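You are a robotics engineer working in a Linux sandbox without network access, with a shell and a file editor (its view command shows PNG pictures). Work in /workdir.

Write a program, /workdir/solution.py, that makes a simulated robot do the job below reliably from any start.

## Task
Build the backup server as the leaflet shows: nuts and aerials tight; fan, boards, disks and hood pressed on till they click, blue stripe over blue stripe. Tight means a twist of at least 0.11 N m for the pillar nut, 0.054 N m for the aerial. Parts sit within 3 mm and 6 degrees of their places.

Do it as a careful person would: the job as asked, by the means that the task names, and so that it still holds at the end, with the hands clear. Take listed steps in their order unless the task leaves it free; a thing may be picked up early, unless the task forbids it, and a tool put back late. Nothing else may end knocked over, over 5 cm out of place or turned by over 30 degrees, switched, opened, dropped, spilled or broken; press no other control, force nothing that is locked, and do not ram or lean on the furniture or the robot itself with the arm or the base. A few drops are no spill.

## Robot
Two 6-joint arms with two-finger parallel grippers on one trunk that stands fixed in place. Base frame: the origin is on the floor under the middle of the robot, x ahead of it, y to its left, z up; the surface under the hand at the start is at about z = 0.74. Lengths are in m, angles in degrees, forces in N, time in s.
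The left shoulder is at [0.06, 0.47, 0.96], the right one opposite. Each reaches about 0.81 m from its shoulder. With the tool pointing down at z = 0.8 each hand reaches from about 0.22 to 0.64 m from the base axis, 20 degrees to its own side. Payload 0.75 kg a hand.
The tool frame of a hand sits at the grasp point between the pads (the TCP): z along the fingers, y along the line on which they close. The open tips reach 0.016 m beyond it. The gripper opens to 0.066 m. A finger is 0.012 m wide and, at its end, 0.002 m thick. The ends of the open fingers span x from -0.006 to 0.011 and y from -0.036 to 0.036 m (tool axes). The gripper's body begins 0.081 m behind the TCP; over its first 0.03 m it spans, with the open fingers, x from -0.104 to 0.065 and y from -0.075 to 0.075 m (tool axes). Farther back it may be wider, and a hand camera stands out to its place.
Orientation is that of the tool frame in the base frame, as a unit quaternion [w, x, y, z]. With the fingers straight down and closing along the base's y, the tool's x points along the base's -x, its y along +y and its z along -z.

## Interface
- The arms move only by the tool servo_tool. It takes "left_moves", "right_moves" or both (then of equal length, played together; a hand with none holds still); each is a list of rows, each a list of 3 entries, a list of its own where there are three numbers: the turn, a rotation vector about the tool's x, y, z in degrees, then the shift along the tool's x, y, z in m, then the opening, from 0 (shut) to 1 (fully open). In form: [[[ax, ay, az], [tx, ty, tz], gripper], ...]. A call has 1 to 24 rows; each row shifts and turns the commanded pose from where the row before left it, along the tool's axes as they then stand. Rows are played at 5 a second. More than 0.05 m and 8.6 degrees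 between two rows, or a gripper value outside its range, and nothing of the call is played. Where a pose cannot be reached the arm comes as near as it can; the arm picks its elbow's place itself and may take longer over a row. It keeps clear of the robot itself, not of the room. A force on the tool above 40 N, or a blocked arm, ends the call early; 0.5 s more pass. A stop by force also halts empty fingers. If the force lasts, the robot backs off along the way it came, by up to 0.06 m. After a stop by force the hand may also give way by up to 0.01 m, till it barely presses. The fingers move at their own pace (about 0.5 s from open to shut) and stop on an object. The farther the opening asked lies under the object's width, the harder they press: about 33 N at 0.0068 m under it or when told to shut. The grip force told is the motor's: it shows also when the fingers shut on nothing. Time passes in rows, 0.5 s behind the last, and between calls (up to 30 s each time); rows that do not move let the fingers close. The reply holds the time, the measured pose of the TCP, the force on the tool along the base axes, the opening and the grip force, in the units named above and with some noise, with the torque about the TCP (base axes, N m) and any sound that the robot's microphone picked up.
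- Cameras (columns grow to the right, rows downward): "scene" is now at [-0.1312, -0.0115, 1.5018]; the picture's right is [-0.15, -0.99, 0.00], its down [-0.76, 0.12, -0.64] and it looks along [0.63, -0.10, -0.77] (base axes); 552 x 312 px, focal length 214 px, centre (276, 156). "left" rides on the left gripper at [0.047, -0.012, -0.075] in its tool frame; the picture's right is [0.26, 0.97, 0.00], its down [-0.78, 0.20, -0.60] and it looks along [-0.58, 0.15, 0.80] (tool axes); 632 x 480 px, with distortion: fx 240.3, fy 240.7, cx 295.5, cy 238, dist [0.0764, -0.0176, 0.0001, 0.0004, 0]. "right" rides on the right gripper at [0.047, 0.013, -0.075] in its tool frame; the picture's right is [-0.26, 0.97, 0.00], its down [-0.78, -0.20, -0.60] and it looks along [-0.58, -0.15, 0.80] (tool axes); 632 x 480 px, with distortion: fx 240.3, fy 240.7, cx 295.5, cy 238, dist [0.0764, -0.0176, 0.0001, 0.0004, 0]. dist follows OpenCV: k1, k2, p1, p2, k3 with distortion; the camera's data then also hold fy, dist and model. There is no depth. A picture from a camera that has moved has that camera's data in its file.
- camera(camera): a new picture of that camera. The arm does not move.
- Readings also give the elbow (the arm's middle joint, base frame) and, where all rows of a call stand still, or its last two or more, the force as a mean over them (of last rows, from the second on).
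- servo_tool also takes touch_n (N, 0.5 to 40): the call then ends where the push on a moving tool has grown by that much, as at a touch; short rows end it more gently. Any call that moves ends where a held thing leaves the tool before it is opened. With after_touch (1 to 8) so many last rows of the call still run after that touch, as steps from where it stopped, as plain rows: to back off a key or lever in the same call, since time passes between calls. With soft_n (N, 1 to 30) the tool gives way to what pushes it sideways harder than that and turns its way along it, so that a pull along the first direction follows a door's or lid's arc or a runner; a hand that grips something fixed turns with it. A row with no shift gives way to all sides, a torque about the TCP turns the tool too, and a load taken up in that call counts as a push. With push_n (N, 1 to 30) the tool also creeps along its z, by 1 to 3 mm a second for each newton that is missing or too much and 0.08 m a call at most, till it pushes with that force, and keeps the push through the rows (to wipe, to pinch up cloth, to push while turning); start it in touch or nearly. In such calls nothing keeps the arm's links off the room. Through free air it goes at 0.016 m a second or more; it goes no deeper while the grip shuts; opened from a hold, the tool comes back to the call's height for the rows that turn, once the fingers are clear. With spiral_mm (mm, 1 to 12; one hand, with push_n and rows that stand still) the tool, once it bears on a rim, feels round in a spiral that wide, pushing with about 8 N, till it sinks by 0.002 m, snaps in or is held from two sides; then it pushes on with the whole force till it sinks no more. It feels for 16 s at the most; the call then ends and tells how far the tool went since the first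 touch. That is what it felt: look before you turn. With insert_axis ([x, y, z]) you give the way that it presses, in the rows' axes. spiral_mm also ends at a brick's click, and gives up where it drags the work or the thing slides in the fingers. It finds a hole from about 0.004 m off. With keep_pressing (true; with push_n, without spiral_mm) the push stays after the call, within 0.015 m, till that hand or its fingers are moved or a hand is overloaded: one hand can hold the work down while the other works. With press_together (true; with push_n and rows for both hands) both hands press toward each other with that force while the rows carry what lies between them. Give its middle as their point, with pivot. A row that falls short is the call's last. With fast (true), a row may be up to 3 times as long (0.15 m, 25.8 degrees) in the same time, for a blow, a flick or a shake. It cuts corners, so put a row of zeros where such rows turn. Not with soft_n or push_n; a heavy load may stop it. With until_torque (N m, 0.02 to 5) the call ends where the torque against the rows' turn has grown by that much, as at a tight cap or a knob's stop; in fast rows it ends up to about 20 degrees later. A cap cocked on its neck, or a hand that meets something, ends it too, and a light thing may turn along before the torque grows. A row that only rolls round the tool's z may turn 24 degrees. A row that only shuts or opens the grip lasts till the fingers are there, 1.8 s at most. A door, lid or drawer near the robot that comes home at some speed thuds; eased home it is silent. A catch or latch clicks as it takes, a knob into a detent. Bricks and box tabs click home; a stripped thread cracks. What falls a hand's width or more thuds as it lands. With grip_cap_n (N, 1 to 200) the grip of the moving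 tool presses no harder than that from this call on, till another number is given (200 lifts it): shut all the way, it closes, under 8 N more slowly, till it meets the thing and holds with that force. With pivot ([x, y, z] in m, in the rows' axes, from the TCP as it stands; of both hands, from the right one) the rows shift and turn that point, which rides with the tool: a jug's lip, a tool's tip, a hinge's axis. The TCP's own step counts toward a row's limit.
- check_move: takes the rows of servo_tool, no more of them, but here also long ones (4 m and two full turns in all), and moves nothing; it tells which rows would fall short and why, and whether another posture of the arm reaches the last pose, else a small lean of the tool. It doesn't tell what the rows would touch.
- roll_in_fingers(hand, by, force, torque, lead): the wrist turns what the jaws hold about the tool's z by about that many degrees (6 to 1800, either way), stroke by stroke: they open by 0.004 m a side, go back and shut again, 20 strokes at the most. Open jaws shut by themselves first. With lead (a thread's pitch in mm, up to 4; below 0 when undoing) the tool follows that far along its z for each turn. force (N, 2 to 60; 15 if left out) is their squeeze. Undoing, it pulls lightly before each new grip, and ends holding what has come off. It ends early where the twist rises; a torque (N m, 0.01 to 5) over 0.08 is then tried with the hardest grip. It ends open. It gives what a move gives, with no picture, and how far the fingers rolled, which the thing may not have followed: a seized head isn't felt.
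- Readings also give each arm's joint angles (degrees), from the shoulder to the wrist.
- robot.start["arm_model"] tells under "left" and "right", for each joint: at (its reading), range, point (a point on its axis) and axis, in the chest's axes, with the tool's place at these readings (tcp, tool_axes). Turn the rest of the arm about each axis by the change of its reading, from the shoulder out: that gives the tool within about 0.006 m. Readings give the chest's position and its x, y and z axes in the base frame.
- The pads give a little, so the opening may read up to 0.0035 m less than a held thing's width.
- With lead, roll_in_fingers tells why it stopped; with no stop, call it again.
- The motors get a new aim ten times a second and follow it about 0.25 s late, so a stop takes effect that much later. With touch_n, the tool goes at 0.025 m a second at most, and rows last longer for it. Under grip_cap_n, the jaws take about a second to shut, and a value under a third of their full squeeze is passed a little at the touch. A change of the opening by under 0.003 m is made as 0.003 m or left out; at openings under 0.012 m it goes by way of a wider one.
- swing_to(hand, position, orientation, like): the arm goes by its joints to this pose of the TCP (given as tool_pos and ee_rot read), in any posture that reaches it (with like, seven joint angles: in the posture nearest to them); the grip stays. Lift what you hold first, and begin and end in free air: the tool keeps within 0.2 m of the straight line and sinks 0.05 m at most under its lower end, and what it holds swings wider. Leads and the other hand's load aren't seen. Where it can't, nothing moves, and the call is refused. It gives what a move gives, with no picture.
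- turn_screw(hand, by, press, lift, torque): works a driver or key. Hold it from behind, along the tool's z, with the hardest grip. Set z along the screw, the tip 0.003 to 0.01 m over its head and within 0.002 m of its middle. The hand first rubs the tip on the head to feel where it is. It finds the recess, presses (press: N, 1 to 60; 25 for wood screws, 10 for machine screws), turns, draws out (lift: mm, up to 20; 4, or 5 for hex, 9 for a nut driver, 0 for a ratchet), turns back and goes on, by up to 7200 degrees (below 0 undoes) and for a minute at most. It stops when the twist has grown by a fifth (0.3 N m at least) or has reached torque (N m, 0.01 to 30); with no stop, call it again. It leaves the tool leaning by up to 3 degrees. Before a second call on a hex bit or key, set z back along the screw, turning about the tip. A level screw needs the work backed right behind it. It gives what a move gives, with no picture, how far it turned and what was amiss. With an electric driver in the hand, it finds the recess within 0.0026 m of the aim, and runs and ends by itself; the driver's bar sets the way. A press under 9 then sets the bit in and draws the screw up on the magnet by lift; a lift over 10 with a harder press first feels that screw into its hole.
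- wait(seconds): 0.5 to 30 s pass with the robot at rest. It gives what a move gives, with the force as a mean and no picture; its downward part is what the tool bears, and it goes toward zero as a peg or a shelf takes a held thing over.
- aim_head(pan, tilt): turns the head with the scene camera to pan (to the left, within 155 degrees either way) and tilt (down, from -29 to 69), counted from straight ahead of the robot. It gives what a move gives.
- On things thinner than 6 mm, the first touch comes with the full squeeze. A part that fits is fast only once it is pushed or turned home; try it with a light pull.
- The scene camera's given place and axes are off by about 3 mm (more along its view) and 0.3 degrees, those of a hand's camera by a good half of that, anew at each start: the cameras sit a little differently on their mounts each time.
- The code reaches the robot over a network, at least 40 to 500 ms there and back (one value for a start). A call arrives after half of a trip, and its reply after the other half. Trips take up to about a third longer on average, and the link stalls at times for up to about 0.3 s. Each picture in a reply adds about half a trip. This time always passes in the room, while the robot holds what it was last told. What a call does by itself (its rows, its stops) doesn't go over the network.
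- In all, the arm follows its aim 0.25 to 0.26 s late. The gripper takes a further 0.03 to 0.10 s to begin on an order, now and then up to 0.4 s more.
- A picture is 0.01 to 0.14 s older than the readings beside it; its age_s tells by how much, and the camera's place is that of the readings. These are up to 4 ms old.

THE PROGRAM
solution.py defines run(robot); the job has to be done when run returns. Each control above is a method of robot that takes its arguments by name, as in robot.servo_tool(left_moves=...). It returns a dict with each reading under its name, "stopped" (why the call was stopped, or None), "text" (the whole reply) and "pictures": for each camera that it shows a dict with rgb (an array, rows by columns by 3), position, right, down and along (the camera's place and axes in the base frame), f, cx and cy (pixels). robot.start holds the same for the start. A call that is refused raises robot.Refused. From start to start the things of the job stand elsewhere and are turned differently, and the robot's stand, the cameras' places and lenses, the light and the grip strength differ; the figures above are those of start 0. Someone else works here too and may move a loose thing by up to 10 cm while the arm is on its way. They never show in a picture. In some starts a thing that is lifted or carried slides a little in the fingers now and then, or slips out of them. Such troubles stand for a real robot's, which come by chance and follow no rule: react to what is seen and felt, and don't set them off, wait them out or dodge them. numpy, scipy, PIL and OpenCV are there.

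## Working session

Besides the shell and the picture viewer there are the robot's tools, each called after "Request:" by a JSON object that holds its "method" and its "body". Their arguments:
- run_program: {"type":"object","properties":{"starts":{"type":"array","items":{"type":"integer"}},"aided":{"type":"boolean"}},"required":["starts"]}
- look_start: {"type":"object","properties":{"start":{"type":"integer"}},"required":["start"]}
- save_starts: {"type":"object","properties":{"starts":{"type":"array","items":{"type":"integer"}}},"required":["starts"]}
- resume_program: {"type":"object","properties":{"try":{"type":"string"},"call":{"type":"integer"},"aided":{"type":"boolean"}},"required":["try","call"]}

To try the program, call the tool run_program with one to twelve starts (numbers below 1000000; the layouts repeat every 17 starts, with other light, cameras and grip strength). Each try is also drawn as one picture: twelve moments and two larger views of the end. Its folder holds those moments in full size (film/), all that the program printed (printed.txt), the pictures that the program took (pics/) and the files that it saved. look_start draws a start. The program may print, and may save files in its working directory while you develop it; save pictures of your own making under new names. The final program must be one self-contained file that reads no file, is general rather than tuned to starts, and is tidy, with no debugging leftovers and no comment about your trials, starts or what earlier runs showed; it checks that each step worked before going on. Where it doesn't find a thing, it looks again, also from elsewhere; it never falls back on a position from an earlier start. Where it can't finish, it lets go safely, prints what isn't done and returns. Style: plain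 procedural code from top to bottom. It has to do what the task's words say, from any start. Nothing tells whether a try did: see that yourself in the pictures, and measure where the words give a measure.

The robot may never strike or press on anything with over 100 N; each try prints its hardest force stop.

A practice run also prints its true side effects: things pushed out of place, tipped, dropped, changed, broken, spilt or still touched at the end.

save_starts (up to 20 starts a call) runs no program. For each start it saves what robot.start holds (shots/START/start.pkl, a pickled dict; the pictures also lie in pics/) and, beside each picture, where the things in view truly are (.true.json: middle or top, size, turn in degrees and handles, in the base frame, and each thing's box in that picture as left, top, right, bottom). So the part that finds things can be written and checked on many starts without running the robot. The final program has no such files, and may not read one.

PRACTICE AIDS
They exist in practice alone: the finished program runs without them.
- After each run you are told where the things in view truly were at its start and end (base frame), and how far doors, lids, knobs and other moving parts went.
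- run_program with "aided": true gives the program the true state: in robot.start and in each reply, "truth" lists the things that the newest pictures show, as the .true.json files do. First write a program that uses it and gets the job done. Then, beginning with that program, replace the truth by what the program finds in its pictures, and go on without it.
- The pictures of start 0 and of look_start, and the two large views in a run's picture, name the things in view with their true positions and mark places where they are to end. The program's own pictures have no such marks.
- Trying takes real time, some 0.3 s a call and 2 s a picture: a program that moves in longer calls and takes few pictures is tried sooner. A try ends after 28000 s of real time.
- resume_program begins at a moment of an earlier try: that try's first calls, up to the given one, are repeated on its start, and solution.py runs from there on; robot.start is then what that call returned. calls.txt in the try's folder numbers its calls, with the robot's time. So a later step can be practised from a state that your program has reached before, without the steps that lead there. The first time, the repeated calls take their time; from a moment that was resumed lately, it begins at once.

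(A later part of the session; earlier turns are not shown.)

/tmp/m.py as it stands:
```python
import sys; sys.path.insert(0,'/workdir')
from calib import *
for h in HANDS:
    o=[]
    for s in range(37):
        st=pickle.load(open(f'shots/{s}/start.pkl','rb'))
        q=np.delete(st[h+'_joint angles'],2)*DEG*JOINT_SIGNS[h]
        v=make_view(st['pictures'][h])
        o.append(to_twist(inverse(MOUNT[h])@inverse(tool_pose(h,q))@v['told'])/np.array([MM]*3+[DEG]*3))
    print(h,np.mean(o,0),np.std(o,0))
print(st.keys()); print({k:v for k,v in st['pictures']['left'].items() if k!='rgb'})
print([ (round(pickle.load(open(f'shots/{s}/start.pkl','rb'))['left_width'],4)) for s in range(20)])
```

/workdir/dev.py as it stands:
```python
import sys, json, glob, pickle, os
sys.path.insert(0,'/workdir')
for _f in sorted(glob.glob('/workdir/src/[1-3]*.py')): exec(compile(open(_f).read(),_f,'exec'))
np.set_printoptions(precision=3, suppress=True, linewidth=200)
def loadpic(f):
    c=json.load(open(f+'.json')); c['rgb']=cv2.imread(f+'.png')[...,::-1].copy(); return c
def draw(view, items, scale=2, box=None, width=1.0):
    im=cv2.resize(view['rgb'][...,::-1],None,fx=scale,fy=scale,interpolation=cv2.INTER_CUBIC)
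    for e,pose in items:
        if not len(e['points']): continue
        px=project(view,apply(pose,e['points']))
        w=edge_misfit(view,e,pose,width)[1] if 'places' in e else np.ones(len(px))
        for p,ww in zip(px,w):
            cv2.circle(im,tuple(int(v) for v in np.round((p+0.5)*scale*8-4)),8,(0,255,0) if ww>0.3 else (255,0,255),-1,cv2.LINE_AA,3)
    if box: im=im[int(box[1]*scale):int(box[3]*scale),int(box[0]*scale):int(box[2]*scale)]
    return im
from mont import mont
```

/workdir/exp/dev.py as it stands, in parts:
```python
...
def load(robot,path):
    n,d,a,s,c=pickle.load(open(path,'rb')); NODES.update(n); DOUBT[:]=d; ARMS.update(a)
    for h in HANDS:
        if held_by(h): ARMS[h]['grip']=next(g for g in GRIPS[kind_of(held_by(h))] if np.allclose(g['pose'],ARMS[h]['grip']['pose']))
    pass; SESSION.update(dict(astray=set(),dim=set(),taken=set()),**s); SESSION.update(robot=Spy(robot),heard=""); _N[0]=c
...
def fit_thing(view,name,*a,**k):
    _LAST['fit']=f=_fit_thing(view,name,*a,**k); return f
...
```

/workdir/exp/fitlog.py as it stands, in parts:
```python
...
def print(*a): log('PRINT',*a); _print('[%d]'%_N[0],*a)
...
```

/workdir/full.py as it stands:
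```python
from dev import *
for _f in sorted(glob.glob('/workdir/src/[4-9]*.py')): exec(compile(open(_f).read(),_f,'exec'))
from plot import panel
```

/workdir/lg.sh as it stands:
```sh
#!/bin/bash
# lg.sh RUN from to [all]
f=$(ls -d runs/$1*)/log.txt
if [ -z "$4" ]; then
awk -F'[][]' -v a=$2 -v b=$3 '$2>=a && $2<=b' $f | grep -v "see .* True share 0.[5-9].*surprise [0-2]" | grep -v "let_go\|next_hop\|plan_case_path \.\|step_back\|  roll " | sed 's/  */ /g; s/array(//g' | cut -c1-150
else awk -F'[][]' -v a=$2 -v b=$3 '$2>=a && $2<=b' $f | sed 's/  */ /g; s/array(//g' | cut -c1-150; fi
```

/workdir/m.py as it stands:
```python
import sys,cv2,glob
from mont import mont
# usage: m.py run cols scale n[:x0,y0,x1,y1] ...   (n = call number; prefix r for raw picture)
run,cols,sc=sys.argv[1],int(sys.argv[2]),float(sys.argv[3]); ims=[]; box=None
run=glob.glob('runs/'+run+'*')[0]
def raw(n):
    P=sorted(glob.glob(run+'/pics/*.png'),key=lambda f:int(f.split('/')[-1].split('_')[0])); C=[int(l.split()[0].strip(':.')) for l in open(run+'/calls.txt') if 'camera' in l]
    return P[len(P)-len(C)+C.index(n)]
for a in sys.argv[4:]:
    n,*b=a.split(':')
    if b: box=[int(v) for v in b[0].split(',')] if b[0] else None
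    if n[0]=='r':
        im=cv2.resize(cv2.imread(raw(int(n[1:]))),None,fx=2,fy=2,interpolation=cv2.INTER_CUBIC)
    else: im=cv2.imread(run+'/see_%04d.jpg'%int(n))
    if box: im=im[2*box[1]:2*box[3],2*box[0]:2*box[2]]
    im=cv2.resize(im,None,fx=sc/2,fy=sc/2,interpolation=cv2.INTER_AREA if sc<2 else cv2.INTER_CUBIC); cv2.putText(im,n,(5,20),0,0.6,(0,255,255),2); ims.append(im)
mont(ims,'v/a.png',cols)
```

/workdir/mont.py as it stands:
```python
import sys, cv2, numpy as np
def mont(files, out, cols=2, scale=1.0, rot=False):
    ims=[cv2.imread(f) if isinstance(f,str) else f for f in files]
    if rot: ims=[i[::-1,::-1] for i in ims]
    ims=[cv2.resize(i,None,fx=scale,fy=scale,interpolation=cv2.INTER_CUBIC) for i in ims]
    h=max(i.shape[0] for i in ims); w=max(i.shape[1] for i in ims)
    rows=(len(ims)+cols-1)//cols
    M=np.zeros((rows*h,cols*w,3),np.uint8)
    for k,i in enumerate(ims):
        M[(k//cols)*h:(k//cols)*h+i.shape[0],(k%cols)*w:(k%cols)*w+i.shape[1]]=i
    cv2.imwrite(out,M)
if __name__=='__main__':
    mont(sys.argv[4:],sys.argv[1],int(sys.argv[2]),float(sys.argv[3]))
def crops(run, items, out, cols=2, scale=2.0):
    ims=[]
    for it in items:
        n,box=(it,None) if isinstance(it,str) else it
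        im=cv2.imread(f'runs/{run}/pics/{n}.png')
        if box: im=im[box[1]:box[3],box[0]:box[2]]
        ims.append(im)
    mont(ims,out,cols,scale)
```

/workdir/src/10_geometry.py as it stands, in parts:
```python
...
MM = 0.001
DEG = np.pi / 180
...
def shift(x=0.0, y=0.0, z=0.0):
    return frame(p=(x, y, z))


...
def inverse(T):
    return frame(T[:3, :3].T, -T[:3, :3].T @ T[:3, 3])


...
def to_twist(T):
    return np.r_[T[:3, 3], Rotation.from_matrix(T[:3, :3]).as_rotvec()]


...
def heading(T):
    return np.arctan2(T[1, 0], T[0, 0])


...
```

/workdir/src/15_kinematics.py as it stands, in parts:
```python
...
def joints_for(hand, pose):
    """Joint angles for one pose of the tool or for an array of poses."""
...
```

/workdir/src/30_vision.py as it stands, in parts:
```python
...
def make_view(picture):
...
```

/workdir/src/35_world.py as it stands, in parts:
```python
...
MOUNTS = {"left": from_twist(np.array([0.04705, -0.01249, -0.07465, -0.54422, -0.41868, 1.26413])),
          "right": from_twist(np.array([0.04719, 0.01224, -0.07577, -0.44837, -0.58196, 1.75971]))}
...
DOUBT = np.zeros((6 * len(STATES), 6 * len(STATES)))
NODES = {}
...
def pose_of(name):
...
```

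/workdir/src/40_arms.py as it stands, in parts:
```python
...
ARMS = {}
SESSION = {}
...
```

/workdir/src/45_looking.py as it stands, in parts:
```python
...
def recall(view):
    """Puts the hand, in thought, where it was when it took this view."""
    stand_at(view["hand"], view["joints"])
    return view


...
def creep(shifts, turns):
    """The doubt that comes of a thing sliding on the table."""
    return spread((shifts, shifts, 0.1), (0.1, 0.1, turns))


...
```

```bash
cd /workdir && ./lg.sh 042_start1 80 157 | grep "slid\|pick" | cut -c1-135; echo; ./lg.sh 042_start1 610 1070 | cut -c1-135 | head -120
```

```text
[80] pick done 22s ('F [ 5.3 7. -0.2] T [-0.26 0.13 -0.16] w 15.8 sq 31', [-0.3, -0. , -0. , 0. , -0.1, 0. ]))
[82] sliding [572. -0. 740. -83.] [-1. -0.3 0.3 -1.3 0. -0.6] F [ -8.5 -12.7 6.2] T [ 0.3 -0.03 0.25] w 16.2 sq 31
[86] slide_case done 33s ([ -79. , -170. , -0.1, 0. , -0. , -29.8]), 'true [0.568, -0.002, 0.757] yaw -83.0 tilt 0 est-true [4. 1. 0.]'
[86] slide_case .
[86] pick right case [572 -1 740 -83 0] lean 32 w 16
[98] pick done 29s ('F [-1.2 0.1 1. ] T [-0.09 0.12 -0.03] w 15.8 sq 31', [-1.2, 0. , 0.7, -0. , -0. , 0. ]))
[100] sliding [581. 14. 740. -83.] [-0.7 0.1 1.1 1. 0.3 -0.5] F [ -9.5 -13.4 7.4] T [ 0.3 -0.12 0.21] w 16.2 sq 31
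[104] slide_case done 40s ([ -72.3, -194.7, -0. , 0. , -0. , -29.6]), 'true [0.579, 0.013, 0.757] yaw -83.0 tilt 0 est-true [3. 1. 0.]'
[104] slide_case .
[104] pick left case [582 14 740 -83 0] lean 24 w 10
[118] pick done 32s ('F [-6.5 6.5 3.7] T [-0.12 -0.13 -0.11] w 9.4 sq 31', [-0.4, -0. , 0.7, -0. , -0.1, -0. ]))
[120] sliding [569. 27. 740. -82.] [-0.3 0.2 0.7 0.8 -0.3 -0.5] F [ 9.5 -10.1 -4.4] T [0. 0.1 0.19] w 9.4 sq 30
[122] sliding [554. 47. 740. -83.] [-0.2 0.2 0.8 1.1 -0.5 -0.4] F [ 6.7 -8.4 -4.3] T [-0.12 0.01 0.21] w 9.4 sq 31
[124] sliding [534. 61. 740. -82.] [-0.1 0.3 0.9 1.3 -0.4 -0.7] F [ 8.9 -6.3 -3.8] T [-0.02 0.06 0.32] w 9.4 sq 31
[126] sliding [508. 66. 740. -79.] [-0. 0.5 1.1 1.7 -0.3 -2.5] F [ 8.5 -2.4 -3.1] T [-0.09 -0.12 0.44] w 9.7 sq 31
[130] slide_case done 58s ([ -20.9, -148.7, 0. , -0. , -0. , -18.1]), 'true [0.504, 0.066, 0.757] yaw -81.0 tilt 0 est-true [4. 0. 0.]'
[130] slide_case .
[130] pick left case [508 66 740 -80 0] lean 16 w 10
[139] pick done 21s ('F [-5.6 6.6 0.2] T [-0.02 -0.1 -0.03] w 9.4 sq 31', [-0.7, -0. , 2. , -0. , 0.1, 0. ]))
[141] sliding [498. 69. 740. -88.] [-1.2 0.3 1.6 0.8 -0.3 -0.9] F [ 7.9 -7.2 -0.9] T [0.01 0.03 0.46] w 9.4 sq 31
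[143] sliding [471. 74. 740. -90.] [-0.8 0.1 1.7 -0.1 -1. -0.2] F [10. -6.8 1. ] T [ 0.09 0.14 -0.12] w 9.4 sq 31
[145] sliding [437. 73. 740. -90.] [-0.5 0. 1.7 -0.1 -1.1 -0.1] F [ 8.6 -2.7 0.3] T [ 0.06 -0.14 0.04] w 9.4 sq 31
[147] sliding [409. 70. 740. -91.] [-0.2 0.1 1.7 -0. -0.8 -0.1] F [ 8.8 -2.7 -0.3] T [-0.03 -0.18 0. ] w 9.4 sq 31
[149] sliding [ 390. 69. 740. -101.] [-0. 0.2 1.8 0.3 -0.8 -0.5] F [ 8.4 -3.3 0.9] T [ 0.09 -0.09 0.23] w 9.4 sq 30
[151] sliding [ 379. 67. 740. -111.] [ 0.1 0.7 1.6 1.5 -0.6 -4.3] F [ 6.4 -3.4 1.1] T [0.01 0.11 0.48] w 10.1 sq 31
[153] sliding [ 378. 67. 740. -111.] [-0.1 0.9 1.5 2.1 -0.3 -6.6] F [ 0.1 3.3 11.6] T [ 0.07 -0.12 0.64] w 10.8 sq 31
[157] slide_case done 66s ([ 0.5, 2.1, -0. , 0. , -0. , -3.8]), 'true [0.375, 0.068, 0.757] yaw -112.0 tilt 0 est-true [ 3. -0. 0.]')
[157] pick left processor [342 -78 762 -98 0] lean -16 w 38

[610] BUILT disk 2 True calls 32 real 85 true [0.345, 0.008, 0.787] yaw -109.0 tilt 0 est-true [ 4. -1. 1.]
[610] CHECKPOINT done disk 2 call 610
[610] pick right hood [ 530 -248 740 2 0] lean 24 w 14
[616] see hood True share 0.79 n 642 surprise 3.2 [-2.6 0.3 -2.5 -0.2 -0. 0.1]
[624] pick done 29s ('F [-8.9 -3.4 2.1] T [ 0.19 -0.33 -0.04] w 15.5 sq 31', [ 1.2, 0. , -2.3, 0. , 0.6, 0. ]))
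[626] line_up right [0 0 9 0 0] 0.0156
[629] see hood True share 0.34 n 366 surprise 5.4 [-0.5 -0.3 -1.3 -0.1 0.9 -0.1]
[629] see case None None
[631] see hood True share 0.70 n 378 surprise 5.0 [-1.4 -0.4 -1.7 -0.3 0.7 -0.1]
[631] see case None None
[635] line_up done 28s [ 4.1 -0.3 -0.7 -0.1 -1.1 -0. ]
[636] push to 9.6 2N -> [ 0.3 0.5 12.4] [-0.3 0.5 -0.2] F [ 4.8 7.2 -2.1] T [ 0.08 0.03 -0.05] w 15.5 sq 31
[638] push to 9.6 2N -> [ 1. -1.1 4.8] [-0.5 -0.6 -0. ] F [-5.1 -7.5 0. ] T [ 0.17 -0.07 0.14] w 15.5 sq 32
[639] push to 0.0 3N -> [-1.5 -0.4 4.3] [0.3 1. 0. ] F [ 5.9 10.9 1.3] T [-0.13 0.26 0. ] w 15.5 sq 31
[640] push to 0.0 3N -> [-1.9 -0.3 3.4] [ 0.1 0.5 -0.1] F [0. 0.7 7.4] T [-0.07 0.13 0.07] w 15.5 sq 31
[641] push to 0.0 3N -> [-1.4 -0.5 3.7] [-0. 0.7 0.1] F [-1.4 -3. -0.3] T [ 0.42 -0.21 0.07] w 15.5 sq 31
[642] push to 0.0 5N -> [-1.8 -0.2 3.2] [ 0.2 0.3 -0. ] F [ 0.6 -1.3 9.3] T [0.04 0.14 0.02] w 15.5 sq 31
[643] push to 0.0 8N -> [-1. 0.1 4. ] [ 0.1 0.8 -0.1] F [ 6.1 10.9 2.5] T [-0.07 0.07 0.06] w 15.5 sq 31
[647] see case True share 0.34 n 218 surprise 1.0 [ 0.5 1.2 0.2 0.3 -0. -0.1]
[648] WATCH hood [ 1.7 -1.5 7.6 -0.2 -0.6 0. ] -> [ 0.4 -0.9 5.6 0.2 0.8 0.3]
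[649] push to 9.6 2N -> [ 1.6 -0.2 2.7] [-0.2 -0.8 0. ] F [-3.5 -3.8 -0.4] T [ 0.3 -0.1 0.11] w 15.5 sq 31
[650] push to 0.0 3N -> [ 0.2 -0.2 2.8] [ 0.1 0.6 -0.1] F [ 7.4 11. 0.4] T [-0.24 0.16 0.02] w 15.5 sq 31
[651] push to 0.0 3N -> [-0.7 0.1 2. ] [-0. 0.4 0.1] F [-5.2 -6.5 4.1] T [ 0.29 -0.28 -0.01] w 15.5 sq 30
[652] push to 0.0 9N -> [0.7 0.4 2.5] [0.4 0.3 0.3] F [-0.1 1. 4.2] T [ 0.5 -0.09 -0.07] w 15.5 sq 31
[653] push to 0.0 14N -> [-0.2 0.6 1.8] [ 0.1 -0.1 0.2] F [-0.3 2.9 17.2] T [0.14 0.16 0.07] w 15.5 sq 30
[654] push to 0.0 19N -> [0.4 1.6 2. ] [0.9 0.6 0.4] F [ 7.1 14.5 10.1] T [0.18 0.28 0.21] w 15.5 sq 31
[655] <servo_tool> None ['heard: snap']
[655] push to 0.0 24N -> [-0.3 1.5 0.7] [1. 0.2 0.5] F [ 0.3 4.7 21.1] T [0.12 0.2 0.08] w 15.5 sq 31
[659] BUILT hood True calls 49 real 153 true [0.371, 0.08, 0.802] yaw -110.0 tilt 0 est-true [ 4. -0. -1.]
[659] CHECKPOINT done hood call 659
[659] plan_case_path done 1s 
[659] slide_case .
[659] pick right case [ 375 80 741 -109 0] lean 24 w 14
[670] pick done 14s ('F [ 3.2 6.3 -0.4] T [-0.04 -0.12 0.09] w 15.5 sq 31', [-0.7, 0. , 0.6, -0. , 0.2, -0. ]))
[672] sliding [ 375. 81. 740. -109.] [-1.7 -0.3 1.2 1. 0.7 0.7] F [ 0.8 11.1 0.2] T [ 0.04 -0.21 -0.47] w 15.5 sq 31
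[676] slide_case done 28s ([166.8, 177.1, 0.1, 0.1, 0. , -90. ]), 'true [0.371, 0.08, 0.757] yaw -110.0 tilt 0 est-true [4. 0. 1.]')
[676] plan_case_path done 1s 
[676] slide_case .
[676] pick right case [ 375 80 740 -109 0] lean 32 w 14
[687] pick done 16s ('F [-1.4 -2.6 5.6] T [ 0.18 -0.04 0.01] w 15.5 sq 31', [-1.7, 0. , -0.5, 0. , -0.3, -0. ]))
[689] sliding [ 374. 81. 740. -108.] [-3.4 -0.3 1.1 0.8 0. -0.1] F [ 2. 13.6 -4.5] T [-0.11 -0.02 -0.07] w 15.5 sq 31
[693] slide_case done 31s ([168.4, 175.8, 0.1, 0. , 0. , -91. ]), 'true [0.37, 0.079, 0.757] yaw -109.0 tilt 0 est-true [3. 0. 0.]')
[693] plan_case_path done 2s 
[693] slide_case .
[693] pick right case [ 373 79 740 -108 0] lean 40 w 14
[702] pick done 15s ('F [ 5.8 6. -0.8] T [0.05 0.25 0.19] w 15.5 sq 31', [-0.1, 0. , 0.1, -0. , 0.1, -0. ]))
[704] see hood True share 0.48 n 181 surprise 0.7 [-0.5 1.8 -0.1 0.9 -0.1 -1.1]
[704] sliding [ 373. 80. 740. -108.] [-0.5 0. 0.5 1.4 0.3 0.3] F [-8.5 -0.8 4.6] T [ 0.02 -0.09 -0.51] w 15.5 sq 31
[708] slide_case done 31s ([ 88.1, 139. , 0. , 0. , 0. , -119.8]), 'true [0.37, 0.078, 0.757] yaw -109.0 tilt 0 est-true [4. 1. 0.]')
[708] plan_case_path done 2s 
[708] slide_case .
[708] pick right case [ 374 79 740 -109 0] lean 40 w 14
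[716] pick done 14s ('F [ 5.5 6.8 -0.3] T [-0.35 0. 0.06] w 15.5 sq 31', [-0. , 0. , 1.6, -0. , 0.1, -0. ]))
[718] sliding [ 373. 80. 740. -109.] [-0.3 -0. 1.9 1.4 0.1 0.7] F [-10. -4.8 5.3] T [ 0.22 -0.24 -0.39] w 15.8 sq 31
[722] slide_case done 25s ([ 87.6, 139.3, 0.1, 0. , 0. , -119.8]), 'true [0.37, 0.078, 0.757] yaw -109.0 tilt 0 est-true [4. 1. 0.]')
[722] plan_case_path done 2s 
[722] slide_case .
[722] pick right case [ 374 79 740 -109 0] lean 40 w 14
[730] pick done 12s ('F [2.1 1.4 0.7] T [0.29 0.07 0.08] w 15.5 sq 31', [-0.7, 0. , 0.5, -0. , -0.1, 0. ]))
[732] see hood True share 0.49 n 179 surprise 0.8 [-0.4 1.6 -0.3 0.8 -0.2 -1.2]
[732] sliding [ 374. 79. 740. -109.] [-1.1 0. 1.1 1.4 0.2 0.5] F [-7.3 -0.8 5.3] T [-0.09 -0.12 -0.5 ] w 15.5 sq 31
[736] slide_case done 27s ([ 88. , 139.4, 0. , 0. , 0. , -120.1]), 'true [0.37, 0.078, 0.757] yaw -109.0 tilt 0 est-true [4. 1. 0.]')
[736] PRINT Setback with the aerial 1: the case does not slide
[736] plan_case_path done 2s 
[736] slide_case .
[736] pick right case [ 374 79 740 -109 0] lean 32 w 14
[747] pick done 22s ('F [-0.8 -0.1 -0.5] T [-0.02 0.16 0.17] w 15.5 sq 31', [-0.9, 0. , -0.4, 0. , 0.1, -0. ]))
[749] sliding [ 374. 80. 740. -108.] [-1.5 -0. 0.5 1.6 -0.1 0.2] F [-6.7 -1.4 5.1] T [-0.21 -0.11 -0.46] w 15.5 sq 31
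[753] slide_case done 38s ([ 87.7, 139.5, 0.1, 0. , 0. , -120. ]), 'true [0.37, 0.078, 0.757] yaw -109.0 tilt 0 est-true [4. 1. 0.]')
[753] plan_case_path done 2s 
[753] slide_case .
[753] pick right case [ 374 79 740 -109 0] lean 24 w 14
[762] pick done 17s ('F [4. 4.9 0. ] T [ 0.36 -0.1 0.14] w 15.5 sq 31', [ 0.4, 0. , -0.6, -0. , 0.1, -0. ]))
[764] sliding [ 372. 78. 740. -108.] [-0.4 -0.1 0.1 1. 0.2 0.4] F [ 2.9 13.5 0.6] T [ 0.02 -0.32 -0.25] w 15.5 sq 31
[768] slide_case done 30s ([169.7, 173.6, 0.2, 0.1, 0. , -90.7]), 'true [0.369, 0.077, 0.757] yaw -108.0 tilt 0 est-true [4. 0. 0.]')
[768] plan_case_path done 2s 
[768] slide_case .
[768] pick right case [ 373 77 740 -108 0] lean 24 w 14
[777] pick done 16s ('F [4.8 6. 0. ] T [ 0.06 0.06 -0.08] w 15.5 sq 31', [ 0.3, 0. , -0.2, 0. , 0.1, -0. ]))
[779] sliding [ 373. 78. 740. -108.] [-0.3 -0. 0. 1.5 0.3 0.6] F [-4. 3.1 2.8] T [-0.2 -0.2 -0.45] w 15.5 sq 31
[783] slide_case done 31s ([168.1, 180.6, 0.2, 0.1, 0. , -94.9]), 'true [0.369, 0.077, 0.757] yaw -108.0 tilt 0 est-true [4. 0. 0.]')
[783] plan_case_path done 2s 
[783] slide_case .
[783] pick right case [ 373 77 740 -108 0] lean 32 w 14
[791] pick done 13s ('F [ 0.1 -0.2 -0.4] T [ 0.04 -0.05 0.1 ] w 15.5 sq 30', [ 0.2, 0. , 0. , -0. , -0. , 0. ]))
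[793] sliding [ 372. 77. 740. -108.] [-0.3 0.1 0.1 1.4 0.3 0.7] F [-3. 4.2 7.4] T [-0.22 -0.07 -0.39] w 15.5 sq 31
[797] slide_case done 26s ([168.2, 181.1, 0. , 0. , 0. , -94.9]), 'true [0.369, 0.077, 0.757] yaw -108.0 tilt 0 est-true [4. 0. 1.]')
[797] plan_case_path done 2s 
[797] slide_case .
[797] pick right case [ 373 77 740 -108 0] lean 24 w 14
[808] pick done 15s ('F [-5.2 -7.7 3.1] T [ 0.26 -0.08 -0.05] w 15.5 sq 31', [-0.5, 0. , -0.7, 0. , -0.1, -0. ]))
[810] sliding [ 373. 77. 740. -108.] [-1.5 -0.1 -0.2 1.4 -0.1 0.7] F [-9.2 -3.8 2.7] T [-0.11 -0.28 -0.55] w 15.5 sq 31
[814] slide_case done 29s ([167.5, 180.8, 0.1, 0. , 0. , -95. ]), 'true [0.369, 0.076, 0.757] yaw -108.0 tilt 0 est-true [4. 0. 0.]')
[814] PRINT Setback with the aerial 1: the case does not slide
[814] plan_case_path done 2s 
[814] slide_case .
[814] pick right case [ 373 76 740 -108 0] lean 32 w 14
[823] pick done 19s ('F [3.8 5.7 0. ] T [-0.33 0.2 0.15] w 15.5 sq 31', [ 0.3, 0. , 0.9, -0. , -0. , -0. ]))
[825] sliding [ 373. 78. 740. -108.] [-0.7 -0.1 1.7 1.4 -0.2 0.5] F [-7.6 -2.6 5. ] T [-0.08 -0.2 -0.51] w 15.5 sq 30
[829] slide_case done 34s ([168. , 181.5, 0.1, 0. , 0. , -94.9]), 'true [0.369, 0.076, 0.757] yaw -108.0 tilt 0 est-true [4. 1. 0.]')
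[829] plan_case_path done 2s 
[829] slide_case .
[829] pick right case [ 373 77 740 -108 0] lean 24 w 14
[840] pick done 22s ('F [-4.5 -7.6 1.7] T [ 0.21 -0.23 0. ] w 15.5 sq 31', [-0.5, -0. , -0.7, -0. , -0.1, 0. ]))
[842] see hood True share 0.47 n 198 surprise 0.8 [-0.8 1.5 0.1 0.8 0. -1.3]
[842] sliding [ 373. 77. 740. -108.] [-1.2 0. -0.5 1.2 -0.1 0.9] F [-7.5 -3.4 2.1] T [-0.14 -0.2 -0.56] w 15.5 sq 31
[846] slide_case done 38s ([167.5, 181.5, 0.1, 0. , 0. , -94.9]), 'true [0.369, 0.076, 0.757] yaw -109.0 tilt 0 est-true [4. 1. 0.]')
[846] plan_case_path done 2s 
[846] slide_case .
[846] pick right case [ 373 77 740 -108 0] lean 40 w 14
[856] pick done 18s ('F [ 2.2 3.5 -0.2] T [0.3 0.01 0.03] w 15.5 sq 31', [ 0.4, 0. , 0.9, -0. , 0. , -0. ]))
[858] sliding [ 373. 76. 740. -108.] [0.5 0.1 0.6 1.6 0.1 0.8] F [-12. -7.5 7.1] T [ 0.11 -0.23 -0.43] w 15.5 sq 31
[862] slide_case done 35s ([166.7, 182. , 0. , 0. , 0. , -94.9]), 'true [0.37, 0.076, 0.757] yaw -109.0 tilt 0 est-true [3. 1. 0.]')
[862] plan_case_path done 2s 
[862] slide_case .
[862] pick right case [ 373 76 740 -108 0] lean 32 w 14
[871] pick done 11s ('F [4.8 9.7 0. ] T [-0.07 0.19 0.14] w 15.5 sq 31', [-0.7, 0. , -0.8, -0. , 0.3, -0. ]))
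[873] sliding [ 373. 77. 740. -108.] [-1.4 -0.1 0.3 1.2 0. 0.3] F [-8.1 -1.5 1.8] T [ 0.07 -0.28 -0.48] w 15.5 sq 31
[877] slide_case done 22s ([167. , 182.2, 0.1, 0. , 0. , -94.9]), 'true [0.37, 0.076, 0.757] yaw -109.0 tilt 0 est-true [3. 1. 0.]')
[877] plan_case_path done 2s 
```

```bash
cd /workdir && ./lg.sh 042_start3 60 280 | cut -c1-135 | grep -v "take_again\|line_up\|push to" | head -90
```

```text
[64] put done 29s F [ 5.6 0. -3.7] T [ 0.03 -0.08 0.09] w 24.6 sq 0
[64] slide_case .
[64] pick left case [548 50 740 -91 0] lean 0 w 10
[73] pick done 16s ('F [ 5.5 -6.1 0.3] T [0.09 0.11 0. ] w 9.5 sq 33', [ 0.5, -0. , 0.1, -0. , 0.1, -0. ]))
[75] sliding [539. 55. 740. -84.] [ 1.3 0.2 -0.6 0.7 -0.5 0. ] F [11.2 -7.5 1. ] T [ 0.11 -0.1 -0.15] w 9.5 sq 32
[77] sliding [528. 56. 740. -68.] [ 1.5 0.2 -0.6 0.6 -0.9 0.8] F [ 7.7 -4.8 -0.6] T [ 0.02 -0.09 -0.39] w 9.5 sq 33
[79] sliding [523. 53. 740. -53.] [ 1.7 0.1 -0.6 0.6 -0.2 6.2] F [ 7.3 -5.7 0. ] T [ 0.04 -0.02 -0.49] w 10.6 sq 33
[81] see case True share 0.55 n 501 surprise 3.7 [ -0.4 -12.2 0.7 -0.3 -0.6 -9.1]
[81] sliding [527. 60. 740. -44.] [ 2.3 -0.1 -0.4 0.1 -0.6 15.3] F [ 0.2 4.1 11.4] T [ 0.1 0.06 -0.95] w 12.8 sq 33
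[85] see case False share 0.07 n 721 surprise 1.1 [ 0.8 -0.9 -0. -0. 0. 0.5]
[85] see case False share 0.08 n 754 surprise 1.8 [ 5. 0.1 0.7 0. -0.1 0.5]
[85] lose case
[85] PRINT Setback with the processor: the case is not where it was
[85] find case
[102] find done 35s ([520., 78., 740.]), 'true [0.519, 0.073, 0.757] yaw -37.0 tilt 0 est-true [1. 5. 0.]')
[102] plan_case_path done 5s 
[102] pick right fan [416 -51 740 83 0] lean 0 w 46
[106] see fan False share 0.00 n 179 surprise 0.4 [-0. -0.7 -0.1 -0. -0. -0. ]
[106] see fan False share 0.00 n 176 surprise 0.3 [-0. -0.9 -0. -0. 0. -0.1]
[106] lose fan
[106] PRINT Setback with the processor: the fan is not where it was
[106] find fan
[124] find done 34s ([374., 35., 740.]), 'true [0.372, 0.032, 0.746] yaw -114.0 tilt 0 est-true [ 2. 3. -0.]')
[124] plan_case_path done 5s 
[124] pick left fan [374 35 740 157 0] lean 0 w 46
[135] pick done 24s ('F [ 2.4 -4. -0.2] T [-0.05 0. -0.01] w 44.9 sq 33', [-1.1, 0. , 0.9, -0. , -0.1, -0. ]))
[137] put left [488 366 740 0 0]
[149] put done 32s F [-0.5 0.6 -3.4] T [ 0.01 -0.1 0.01] w 55.9 sq 0
[149] slide_case .
[149] pick left case [520 78 740 -36 0] lean -16 w 2
[158] pick done 21s ('F [ 4.8 -4.1 0.1] T [ 0.09 -0.13 0. ] w 2.9 sq 34', [-0.8, -0. , -0.6, -0. , -0.2, -0. ]))
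[160] sliding [526. 74. 740. -35.] [-1.1 0.4 -1.2 1.8 -0.7 3.8] F [-16.2 11.1 11.7] T [-0.12 0. -0.5 ] w 3.3 sq 33
[162] see case True share 0.54 n 527 surprise 4.0 [-11.9 1. -1. 0.9 0. -9.9]
[162] sliding [523. 74. 740. -23.] [-1.2 0. -0.9 4.3 -0.3 13.8] F [ 6.7 -4.1 -0.2] T [-0.12 0.11 -0.59] w 6.4 sq 33
[166] slide_case done 40s ([-172.1, -53. , -0.1, -0. , -0. , 112.8]), 'true [0.523, 0.069, 0.757] yaw -24.0 tilt 0 est-true [-0. 5. 0.]
[166] plan_case_path done 5s 
[166] slide_case .
[166] pick left case [523 74 740 -24 0] lean -8 w 10
[178] pick done 26s ('F [ 5.3 -3.9 -0.4] T [-0.06 -0.01 -0.07] w 9.5 sq 33', [ 0.3, -0. , 0.9, 0. , 0.1, -0. ]))
[180] sliding [499. 81. 741. -22.] [-0.1 0.2 0.7 0.5 -0.2 -0.4] F [ 9.1 -4.6 1.1] T [ 0.1 -0.04 0.03] w 9.5 sq 33
[182] sliding [470. 82. 740. -21.] [ 0. 0.3 0.8 0.8 -0.1 -0.8] F [10. -2.3 0.2] T [0.22 0.07 0.22] w 9.5 sq 33
[184] sliding [449. 79. 740. -14.] [ 0.2 0.3 0.9 0.7 -0.2 -0.4] F [ 8.8 -2.3 -0.2] T [ 0.08 -0.03 0.07] w 9.5 sq 33
[186] sliding [446. 67. 740. -2.] [ 0.6 0.3 0.6 1.7 -0.7 5.3] F [-4.4 14.6 14.2] T [ 0. 0.05 -0.55] w 10.3 sq 33
[188] sliding [442. 62. 740. 9.] [ 1.4 0.4 -0.2 2.6 -0.7 11.9] F [-0.8 10.7 10.6] T [ 0.14 0.06 -0.59] w 12.1 sq 33
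[190] sliding [432. 68. 740. 23.] [ 1.4 0.6 -0.1 2.8 0.1 11.9] F [-0.4 11.2 12.2] T [ 0.07 0.19 -0.62] w 12.1 sq 33
[192] sliding [421. 70. 740. 39.] [ 1.6 0.6 -0.1 2.6 -0.2 11.7] F [-2.7 10.9 9.9] T [-0.19 0.1 -0.57] w 12.1 sq 33
[194] sliding [414. 68. 740. 54.] [ 1.7 0.6 -0.1 2.6 0.2 11.7] F [-5.2 11.5 11.3] T [-0.12 0.18 -0.71] w 12.1 sq 33
[196] sliding [406. 71. 740. 64.] [ 1.7 0.4 -0.2 2.1 0.4 12.7] F [-3. 2.8 8.5] T [-0.08 0.37 -0.79] w 12.3 sq 33
[198] sliding [389. 88. 740. 68.] [ 1.4 0.3 -0.2 1.7 0.9 11.8] F [ 7.5 -8.9 0.2] T [-0.11 0. -0.48] w 12.1 sq 33
[200] sliding [376. 92. 740. 71.] [ 1.3 0.2 -0.2 1.2 0.8 10.3] F [ 8.7 -5.9 1.3] T [-0.06 -0.02 -0.5 ] w 11.7 sq 33
[202] sliding [374. 91. 740. 72.] [ 1.4 0.4 -0.4 1.9 0.1 9. ] F [-3.5 13.2 9.8] T [-0.09 -0.18 -0.49] w 11.2 sq 32
[206] slide_case done 91s ([-5. , 10.4, -0. , -0. , -0. , 3.8]), 'true [0.374, 0.089, 0.757] yaw 72.0 tilt 0 est-true [0. 2. 0.]')
[206] pick left processor [318 -50 761 -81 0] lean -8 w 38
[217] pick done 17s ('F [ 0.7 -0.9 0.4] T [-0.01 -0.07 -0.02] w 36.3 sq 33', [ 0.3, 0. , -0.1, -0. , 0. , 0. ]))
[219] see processor True share 0.46 n 132 surprise 2.0 [ 1.3 0.1 0.3 -0.4 -0.2 0.1]
[222] see processor True share 0.61 n 126 surprise 4.5 [-0.5 -0. -1.1 -0.1 1.5 0.2]
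[232] BUILT processor True calls 213 real 513 true [0.364, 0.058, 0.76] yaw 72.0 tilt 0 est-true [-0. 2. -0.]
[232] CHECKPOINT done processor call 232
[232] pick left heat sink [320 403 740 180 0] lean 0 w 46
[244] pick done 21s ('F [ 3.3 -1.2 -0.4] T [-0.09 0.07 0.06] w 45.1 sq 33', [-0.9, 0. , 0. , -0. , -0.3, -0. ]))
[246] see heat sink False share 0.18 n 476 surprise 2.9 [-0. -1.9 -1.5 -1.4 -0.2 0.2]
[246] see heat sink True share 0.71 n 571 surprise 3.5 [ -0.3 -0.1 -12.2 0. 0.8 0.2]
[247] <servo_tool> stopped in row 4 (left hand): the held thing left the tool; the commanded pose is now the measured one ['stopped in 
[248] lose heat sink
[248] PRINT Setback with the heat sink: the heat sink is not where it was
[249] find heat sink
[265] find done 31s ([320., 402., 740.]), 'true [0.324, 0.399, 0.753] yaw -3.0 tilt 0 est-true [-4. 3. -0.]')
[265] pick left heat sink [320 402 740 178 0] lean 0 w 46
[270] see heat sink True share 0.62 n 538 surprise 5.1 [-1.2 0.2 0.6 0. -0.7 0.2]
[276] lose heat sink
[276] PRINT Setback with the heat sink: the heat sink is not where it was
[277] find heat sink
```

```bash
cd /workdir && ./lg.sh 042_start3 232 280 all | cut -c1-150; sed -n '244,249p;270,277p' runs/042_start3/calls.txt | cut -c1-200; python3 m.py 042_start3 3 0.8 240:60,0,600,400 246 270 272 r280 r282
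```

```text
[232] see case True share 0.66 n 789 surprise 1.2 [ 0.2 0. 0.3 -0. 0. -0. ]
[232] see processor True share 0.60 n 194 surprise 0.7 [ 0.5 0.4 -0.7 0.2 -0.1 0.6]
[232] BUILT processor True calls 213 real 513 true [0.364, 0.058, 0.76] yaw 72.0 tilt 0 est-true [-0. 2. -0.]
[232] CHECKPOINT done processor call 232
[232] next_hop heat sink . .
[232] next_hop done 0s 
[232] pick left heat sink [320 403 740 180 0] lean 0 w 46
[237] see heat sink True share 0.81 n 583 surprise 1.4 [ 0. -0.1 -1.3 -0.1 0.1 0. ]
[239] see heat sink True share 0.75 n 570 surprise 1.0 [-0.3 0.1 0. -0. 0. 0. ]
[244] pick done 21s ('F [ 3.3 -1.2 -0.4] T [-0.09 0.07 0.06] w 45.1 sq 33', [-0.9, 0. , 0. , -0. , -0.3, -0. ]))
[246] see heat sink False share 0.18 n 476 surprise 2.9 [-0. -1.9 -1.5 -1.4 -0.2 0.2]
[246] see heat sink True share 0.71 n 571 surprise 3.5 [ -0.3 -0.1 -12.2 0. 0.8 0.2]
[246] line_up left [-33 0 22 0 0] 0.013999999999999999
[247] <servo_tool> stopped in row 4 (left hand): the held thing left the tool; the commanded pose is now the measured one ['stopped in row 4 (left han
[248] lose heat sink
[248] PRINT Setback with the heat sink: the heat sink is not where it was
[248] step_back
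[249] find heat sink
[265] find done 31s ([320., 402., 740.]), 'true [0.324, 0.399, 0.753] yaw -3.0 tilt 0 est-true [-4. 3. -0.]')
[265] next_hop heat sink . .
[265] next_hop done 0s 
[265] pick left heat sink [320 402 740 178 0] lean 0 w 46
[268] see heat sink True share 0.81 n 579 surprise 1.8 [ 0.9 1.5 -1.2 -0.2 0.1 -0.2]
[270] see heat sink True share 0.62 n 538 surprise 5.1 [-1.2 0.2 0.6 0. -0.7 0.2]
[276] lose heat sink
[276] PRINT Setback with the heat sink: the heat sink is not where it was
[276] step_back
[277] find heat sink
244 501.5 s servo_tool
245 503.8 s servo_tool
246 504.0 s camera
247 506.8 s servo_tool
248 507.8 s swing_to
249 509.1 s servo_tool
270 550.0 s camera
271 552.2 s servo_tool
272 553.5 s servo_tool
273 554.9 s servo_tool
274 556.2 s servo_tool
275 557.5 s servo_tool
276 558.9 s servo_tool
277 561.6 s servo_tool[ WARN:0@0.021] global loadsave.cpp:275 findDecoder imread_('runs/042_start3/see_0240.jpg'): can't open/read file: check file path/integrity
Traceback (most recent call last):
  File "/workdir/m.py", line 15, in <module>
    if box: im=im[2*box[1]:2*box[3],2*box[0]:2*box[2]]
               ~~^^^^^^^^^^^^^^^^^^^^^^^^^^^^^^^^^^^^^
TypeError: 'NoneType' object is not subscriptable
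```

View /workdir/v/a.png

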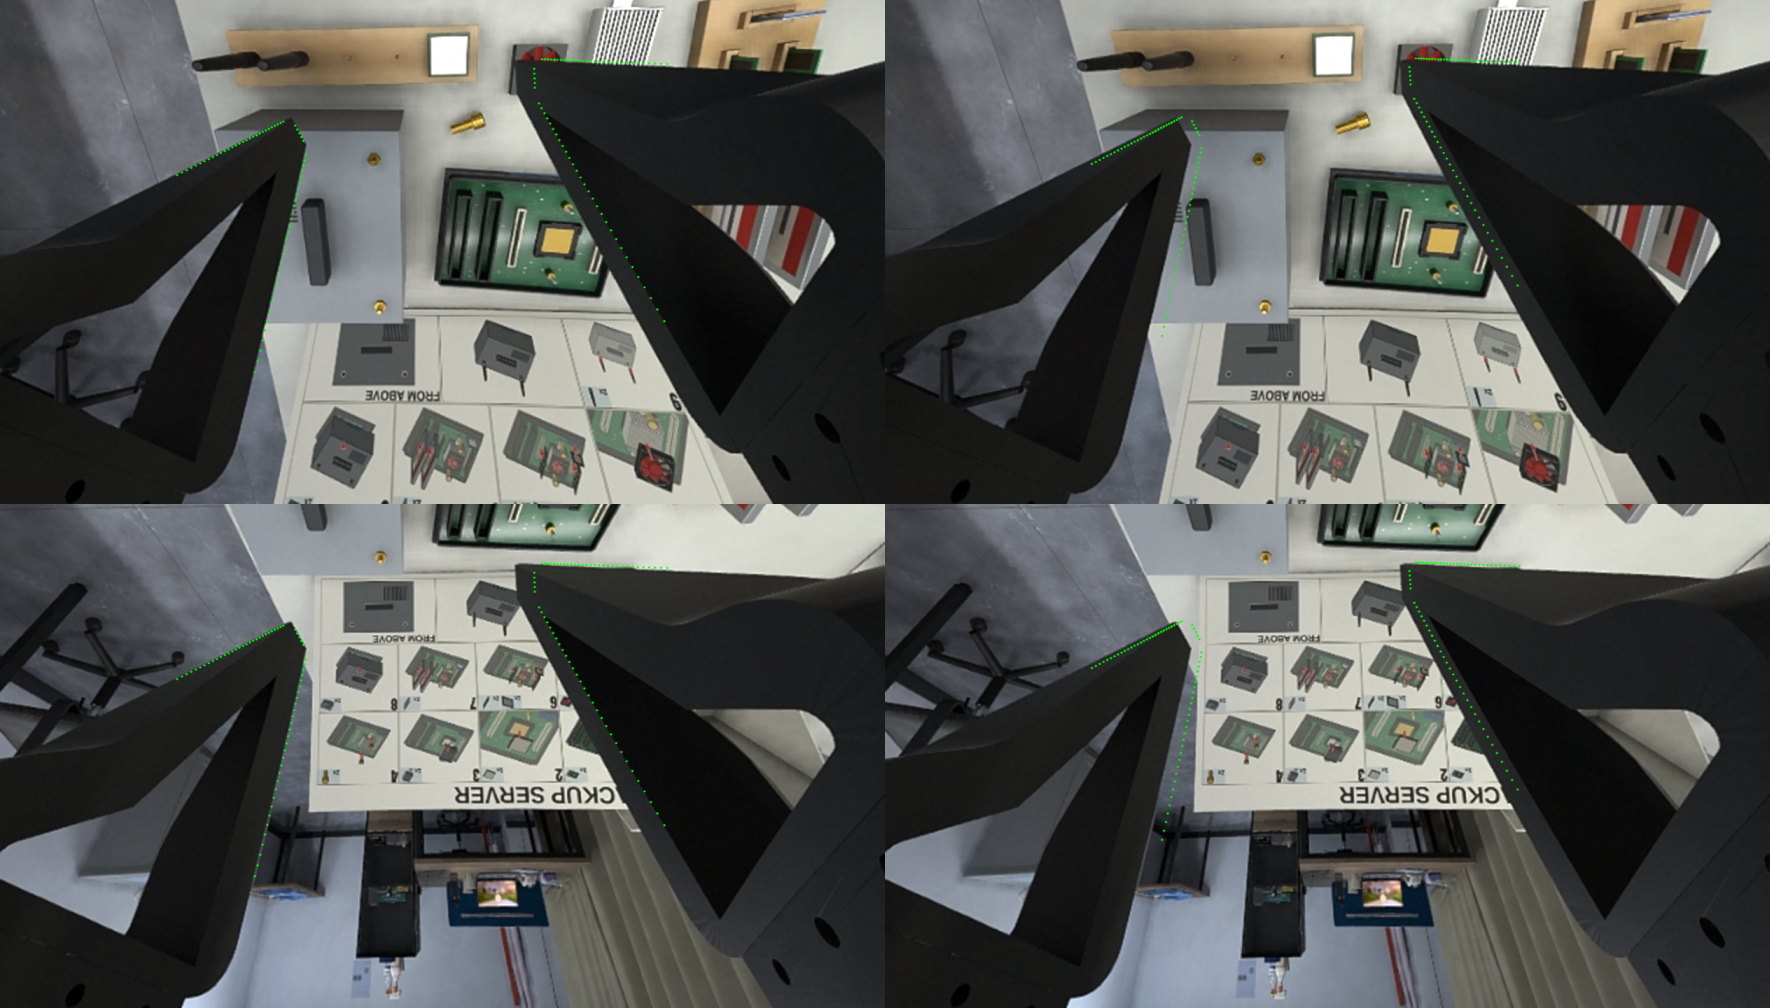

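```bash
cd /workdir && rm v/a.png; grep camera runs/042_start3/calls.txt | awk '$1>230 && $1<300 {printf "%s ", $1}'; python3 m.py 042_start3 3 0.8 239:60,0,600,400 246 268 270 r281 r283
```

```text
232 237 239 246 251 253 255 257 260 262 264 268 270 280 282 284 286 289 291 293 296 298 Traceback (most recent call last):
  File "/workdir/m.py", line 13, in <module>
    im=cv2.resize(cv2.imread(raw(int(n[1:]))),None,fx=2,fy=2,interpolation=cv2.INTER_CUBIC)
                             ~~~^^^^^^^^^^^^
  File "/workdir/m.py", line 8, in raw
    return P[len(P)-len(C)+C.index(n)]
                           ~~~~~~~^^^
ValueError: 281 is not in list
```

```bash
cd /workdir && python3 m.py 042_start3 3 0.8 239:60,0,600,400 246 268 270 r284 r286
```

```text
(no output)
```

View /workdir/v/a.png

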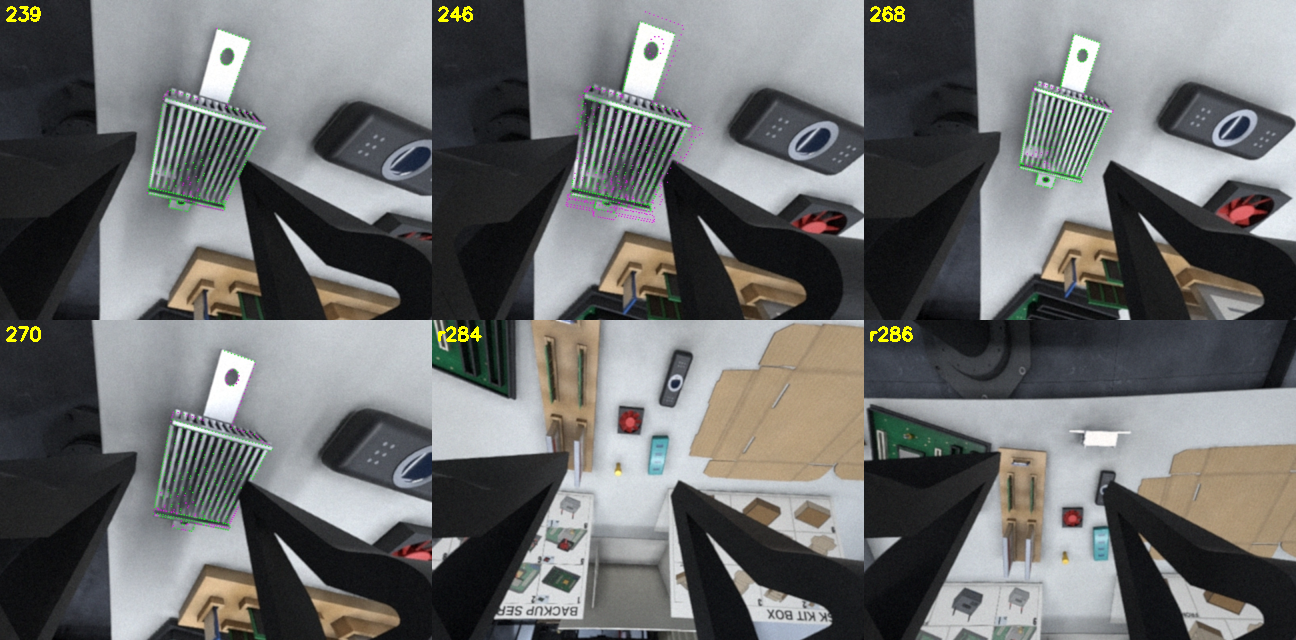

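```bash
cd /workdir && cat > rp.py <<'E'
from full import *
def picfile(run,n):
    run=glob.glob('runs/'+run+'*')[0]
    P=sorted(glob.glob(run+'/pics/*.png'),key=lambda f:int(f.split('/')[-1].split('_')[0])); C=[int(l.split()[0].strip(':.')) for l in open(run+'/calls.txt') if 'camera' in l]
    return P[len(P)-len(C)+C.index(n)][:-4]
def restore(run,tag):
    n,d,a,s,c=pickle.load(open(glob.glob('runs/'+run+'*')[0]+'/ck_%s.pkl'%tag,'rb')); NODES.clear(); NODES.update(n); DOUBT[:]=d; ARMS.update(a); SESSION.update(s)
def getview(run,n,width=0.066):
    f=picfile(run,n); p=loadpic(f); hand=f.split('_')[-1]; v=make_view(p)
    v.update(hand=hand,width=width,joints=joints_for(hand,v['told']@inverse(MOUNTS[hand])),age=p.get('age_s')); return recall(v)
def tw(T): t=to_twist(T); return np.round(np.r_[t[:3]/MM,t[3:]/DEG],1)
E
cat > t3.py <<'E'
from rp import *
restore('042_start3','done_processor')
for n in (237,239,268,270):
    v=getview('042_start3',n,0.056)
    f=fit_thing(v,'heat sink',creep(4,2))
    P=pose_of('left camera')@f['pose']
    print(n,v['age'],round(f['share'],2),P[:3,3]/MM,heading(P)/DEG,'hand',pose_of('left')[:3,3]/MM, v['joints']/DEG)
E
python3 t3.py; cat runs/042_start3/pics/$(ls runs/042_start3/pics | sed -n 30p | sed 's/png/json/') | head -c 700
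```

```text
237 0.043 0.81 [319.68  402.776 738.622] 179.92116606456304 hand [314.936 399.187 808.277] [-16.612   6.463 137.823   1.033  35.     73.391]
239 0.022 0.75 [319.996 402.645 738.767] 179.96448857733014 hand [315.677 400.998 776.971] [-16.235  12.823 138.371   1.147  28.362  73.365]
268 0.047 0.81 [319.086 400.758 738.813] 177.3751984230185 hand [314.726 400.456 807.494] [-16.303   6.406 138.165   0.908  34.441  75.982]
270 0.027 0.65 [320.163 400.481 739.628] 177.88690092161698 hand [312.856 399.052 778.201] [-16.815  12.119 139.174   1.176  27.778  75.384]
{"position": [0.3113, 0.4408, 0.875], "right": [0.97, 0.2417, 0.0264], "down": [0.1767, -0.7756, 0.606], "along": [0.167, -0.5831, -0.795], "f": 240.3, "cx": 295.5, "cy": 238.0, "fy": 240.7, "dist": [0.0764, -0.0176, 0.0001, 0.0004, 0], "model": "radial", "age_s": 0.047}
```

```bash
cd /workdir && cat > t3.py <<'E'
from rp import *
restore('042_start3','done_processor')
ims=[]
for n in (268,270):
    v=getview('042_start3',n,0.056)
    base=NODES['heat sink']['pose'].copy()
    for dx in (0,-4,4):
        NODES['heat sink']['pose']=base@shift(dx*MM)
        f=fit_thing(v,'heat sink',creep(1,2))
        P=pose_of('left camera')@f['pose']
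        print(n,dx,round(f['share'],2),P[:3,3]/MM,heading(P)/DEG)
        if n==270 or dx==0: ims.append(draw(v,[(f['edges'],f['pose'])],3,(200,20,420,300)))
    NODES['heat sink']['pose']=base
mont(ims,'v/a.png',4)
E
python3 t3.py
```

```text
268 0 0.81 [319.088 400.756 738.814] 177.38177987682812
268 -4 0.81 [319.072 400.758 738.808] 177.3683021926692
268 4 0.81 [319.106 400.758 738.809] 177.38771554341432
270 0 0.64 [320.161 400.479 739.632] 177.8742180663775
270 -4 0.64 [320.156 400.477 739.63 ] 177.8789950652428
270 4 0.64 [320.169 400.478 739.64 ] 177.88947581741527
```

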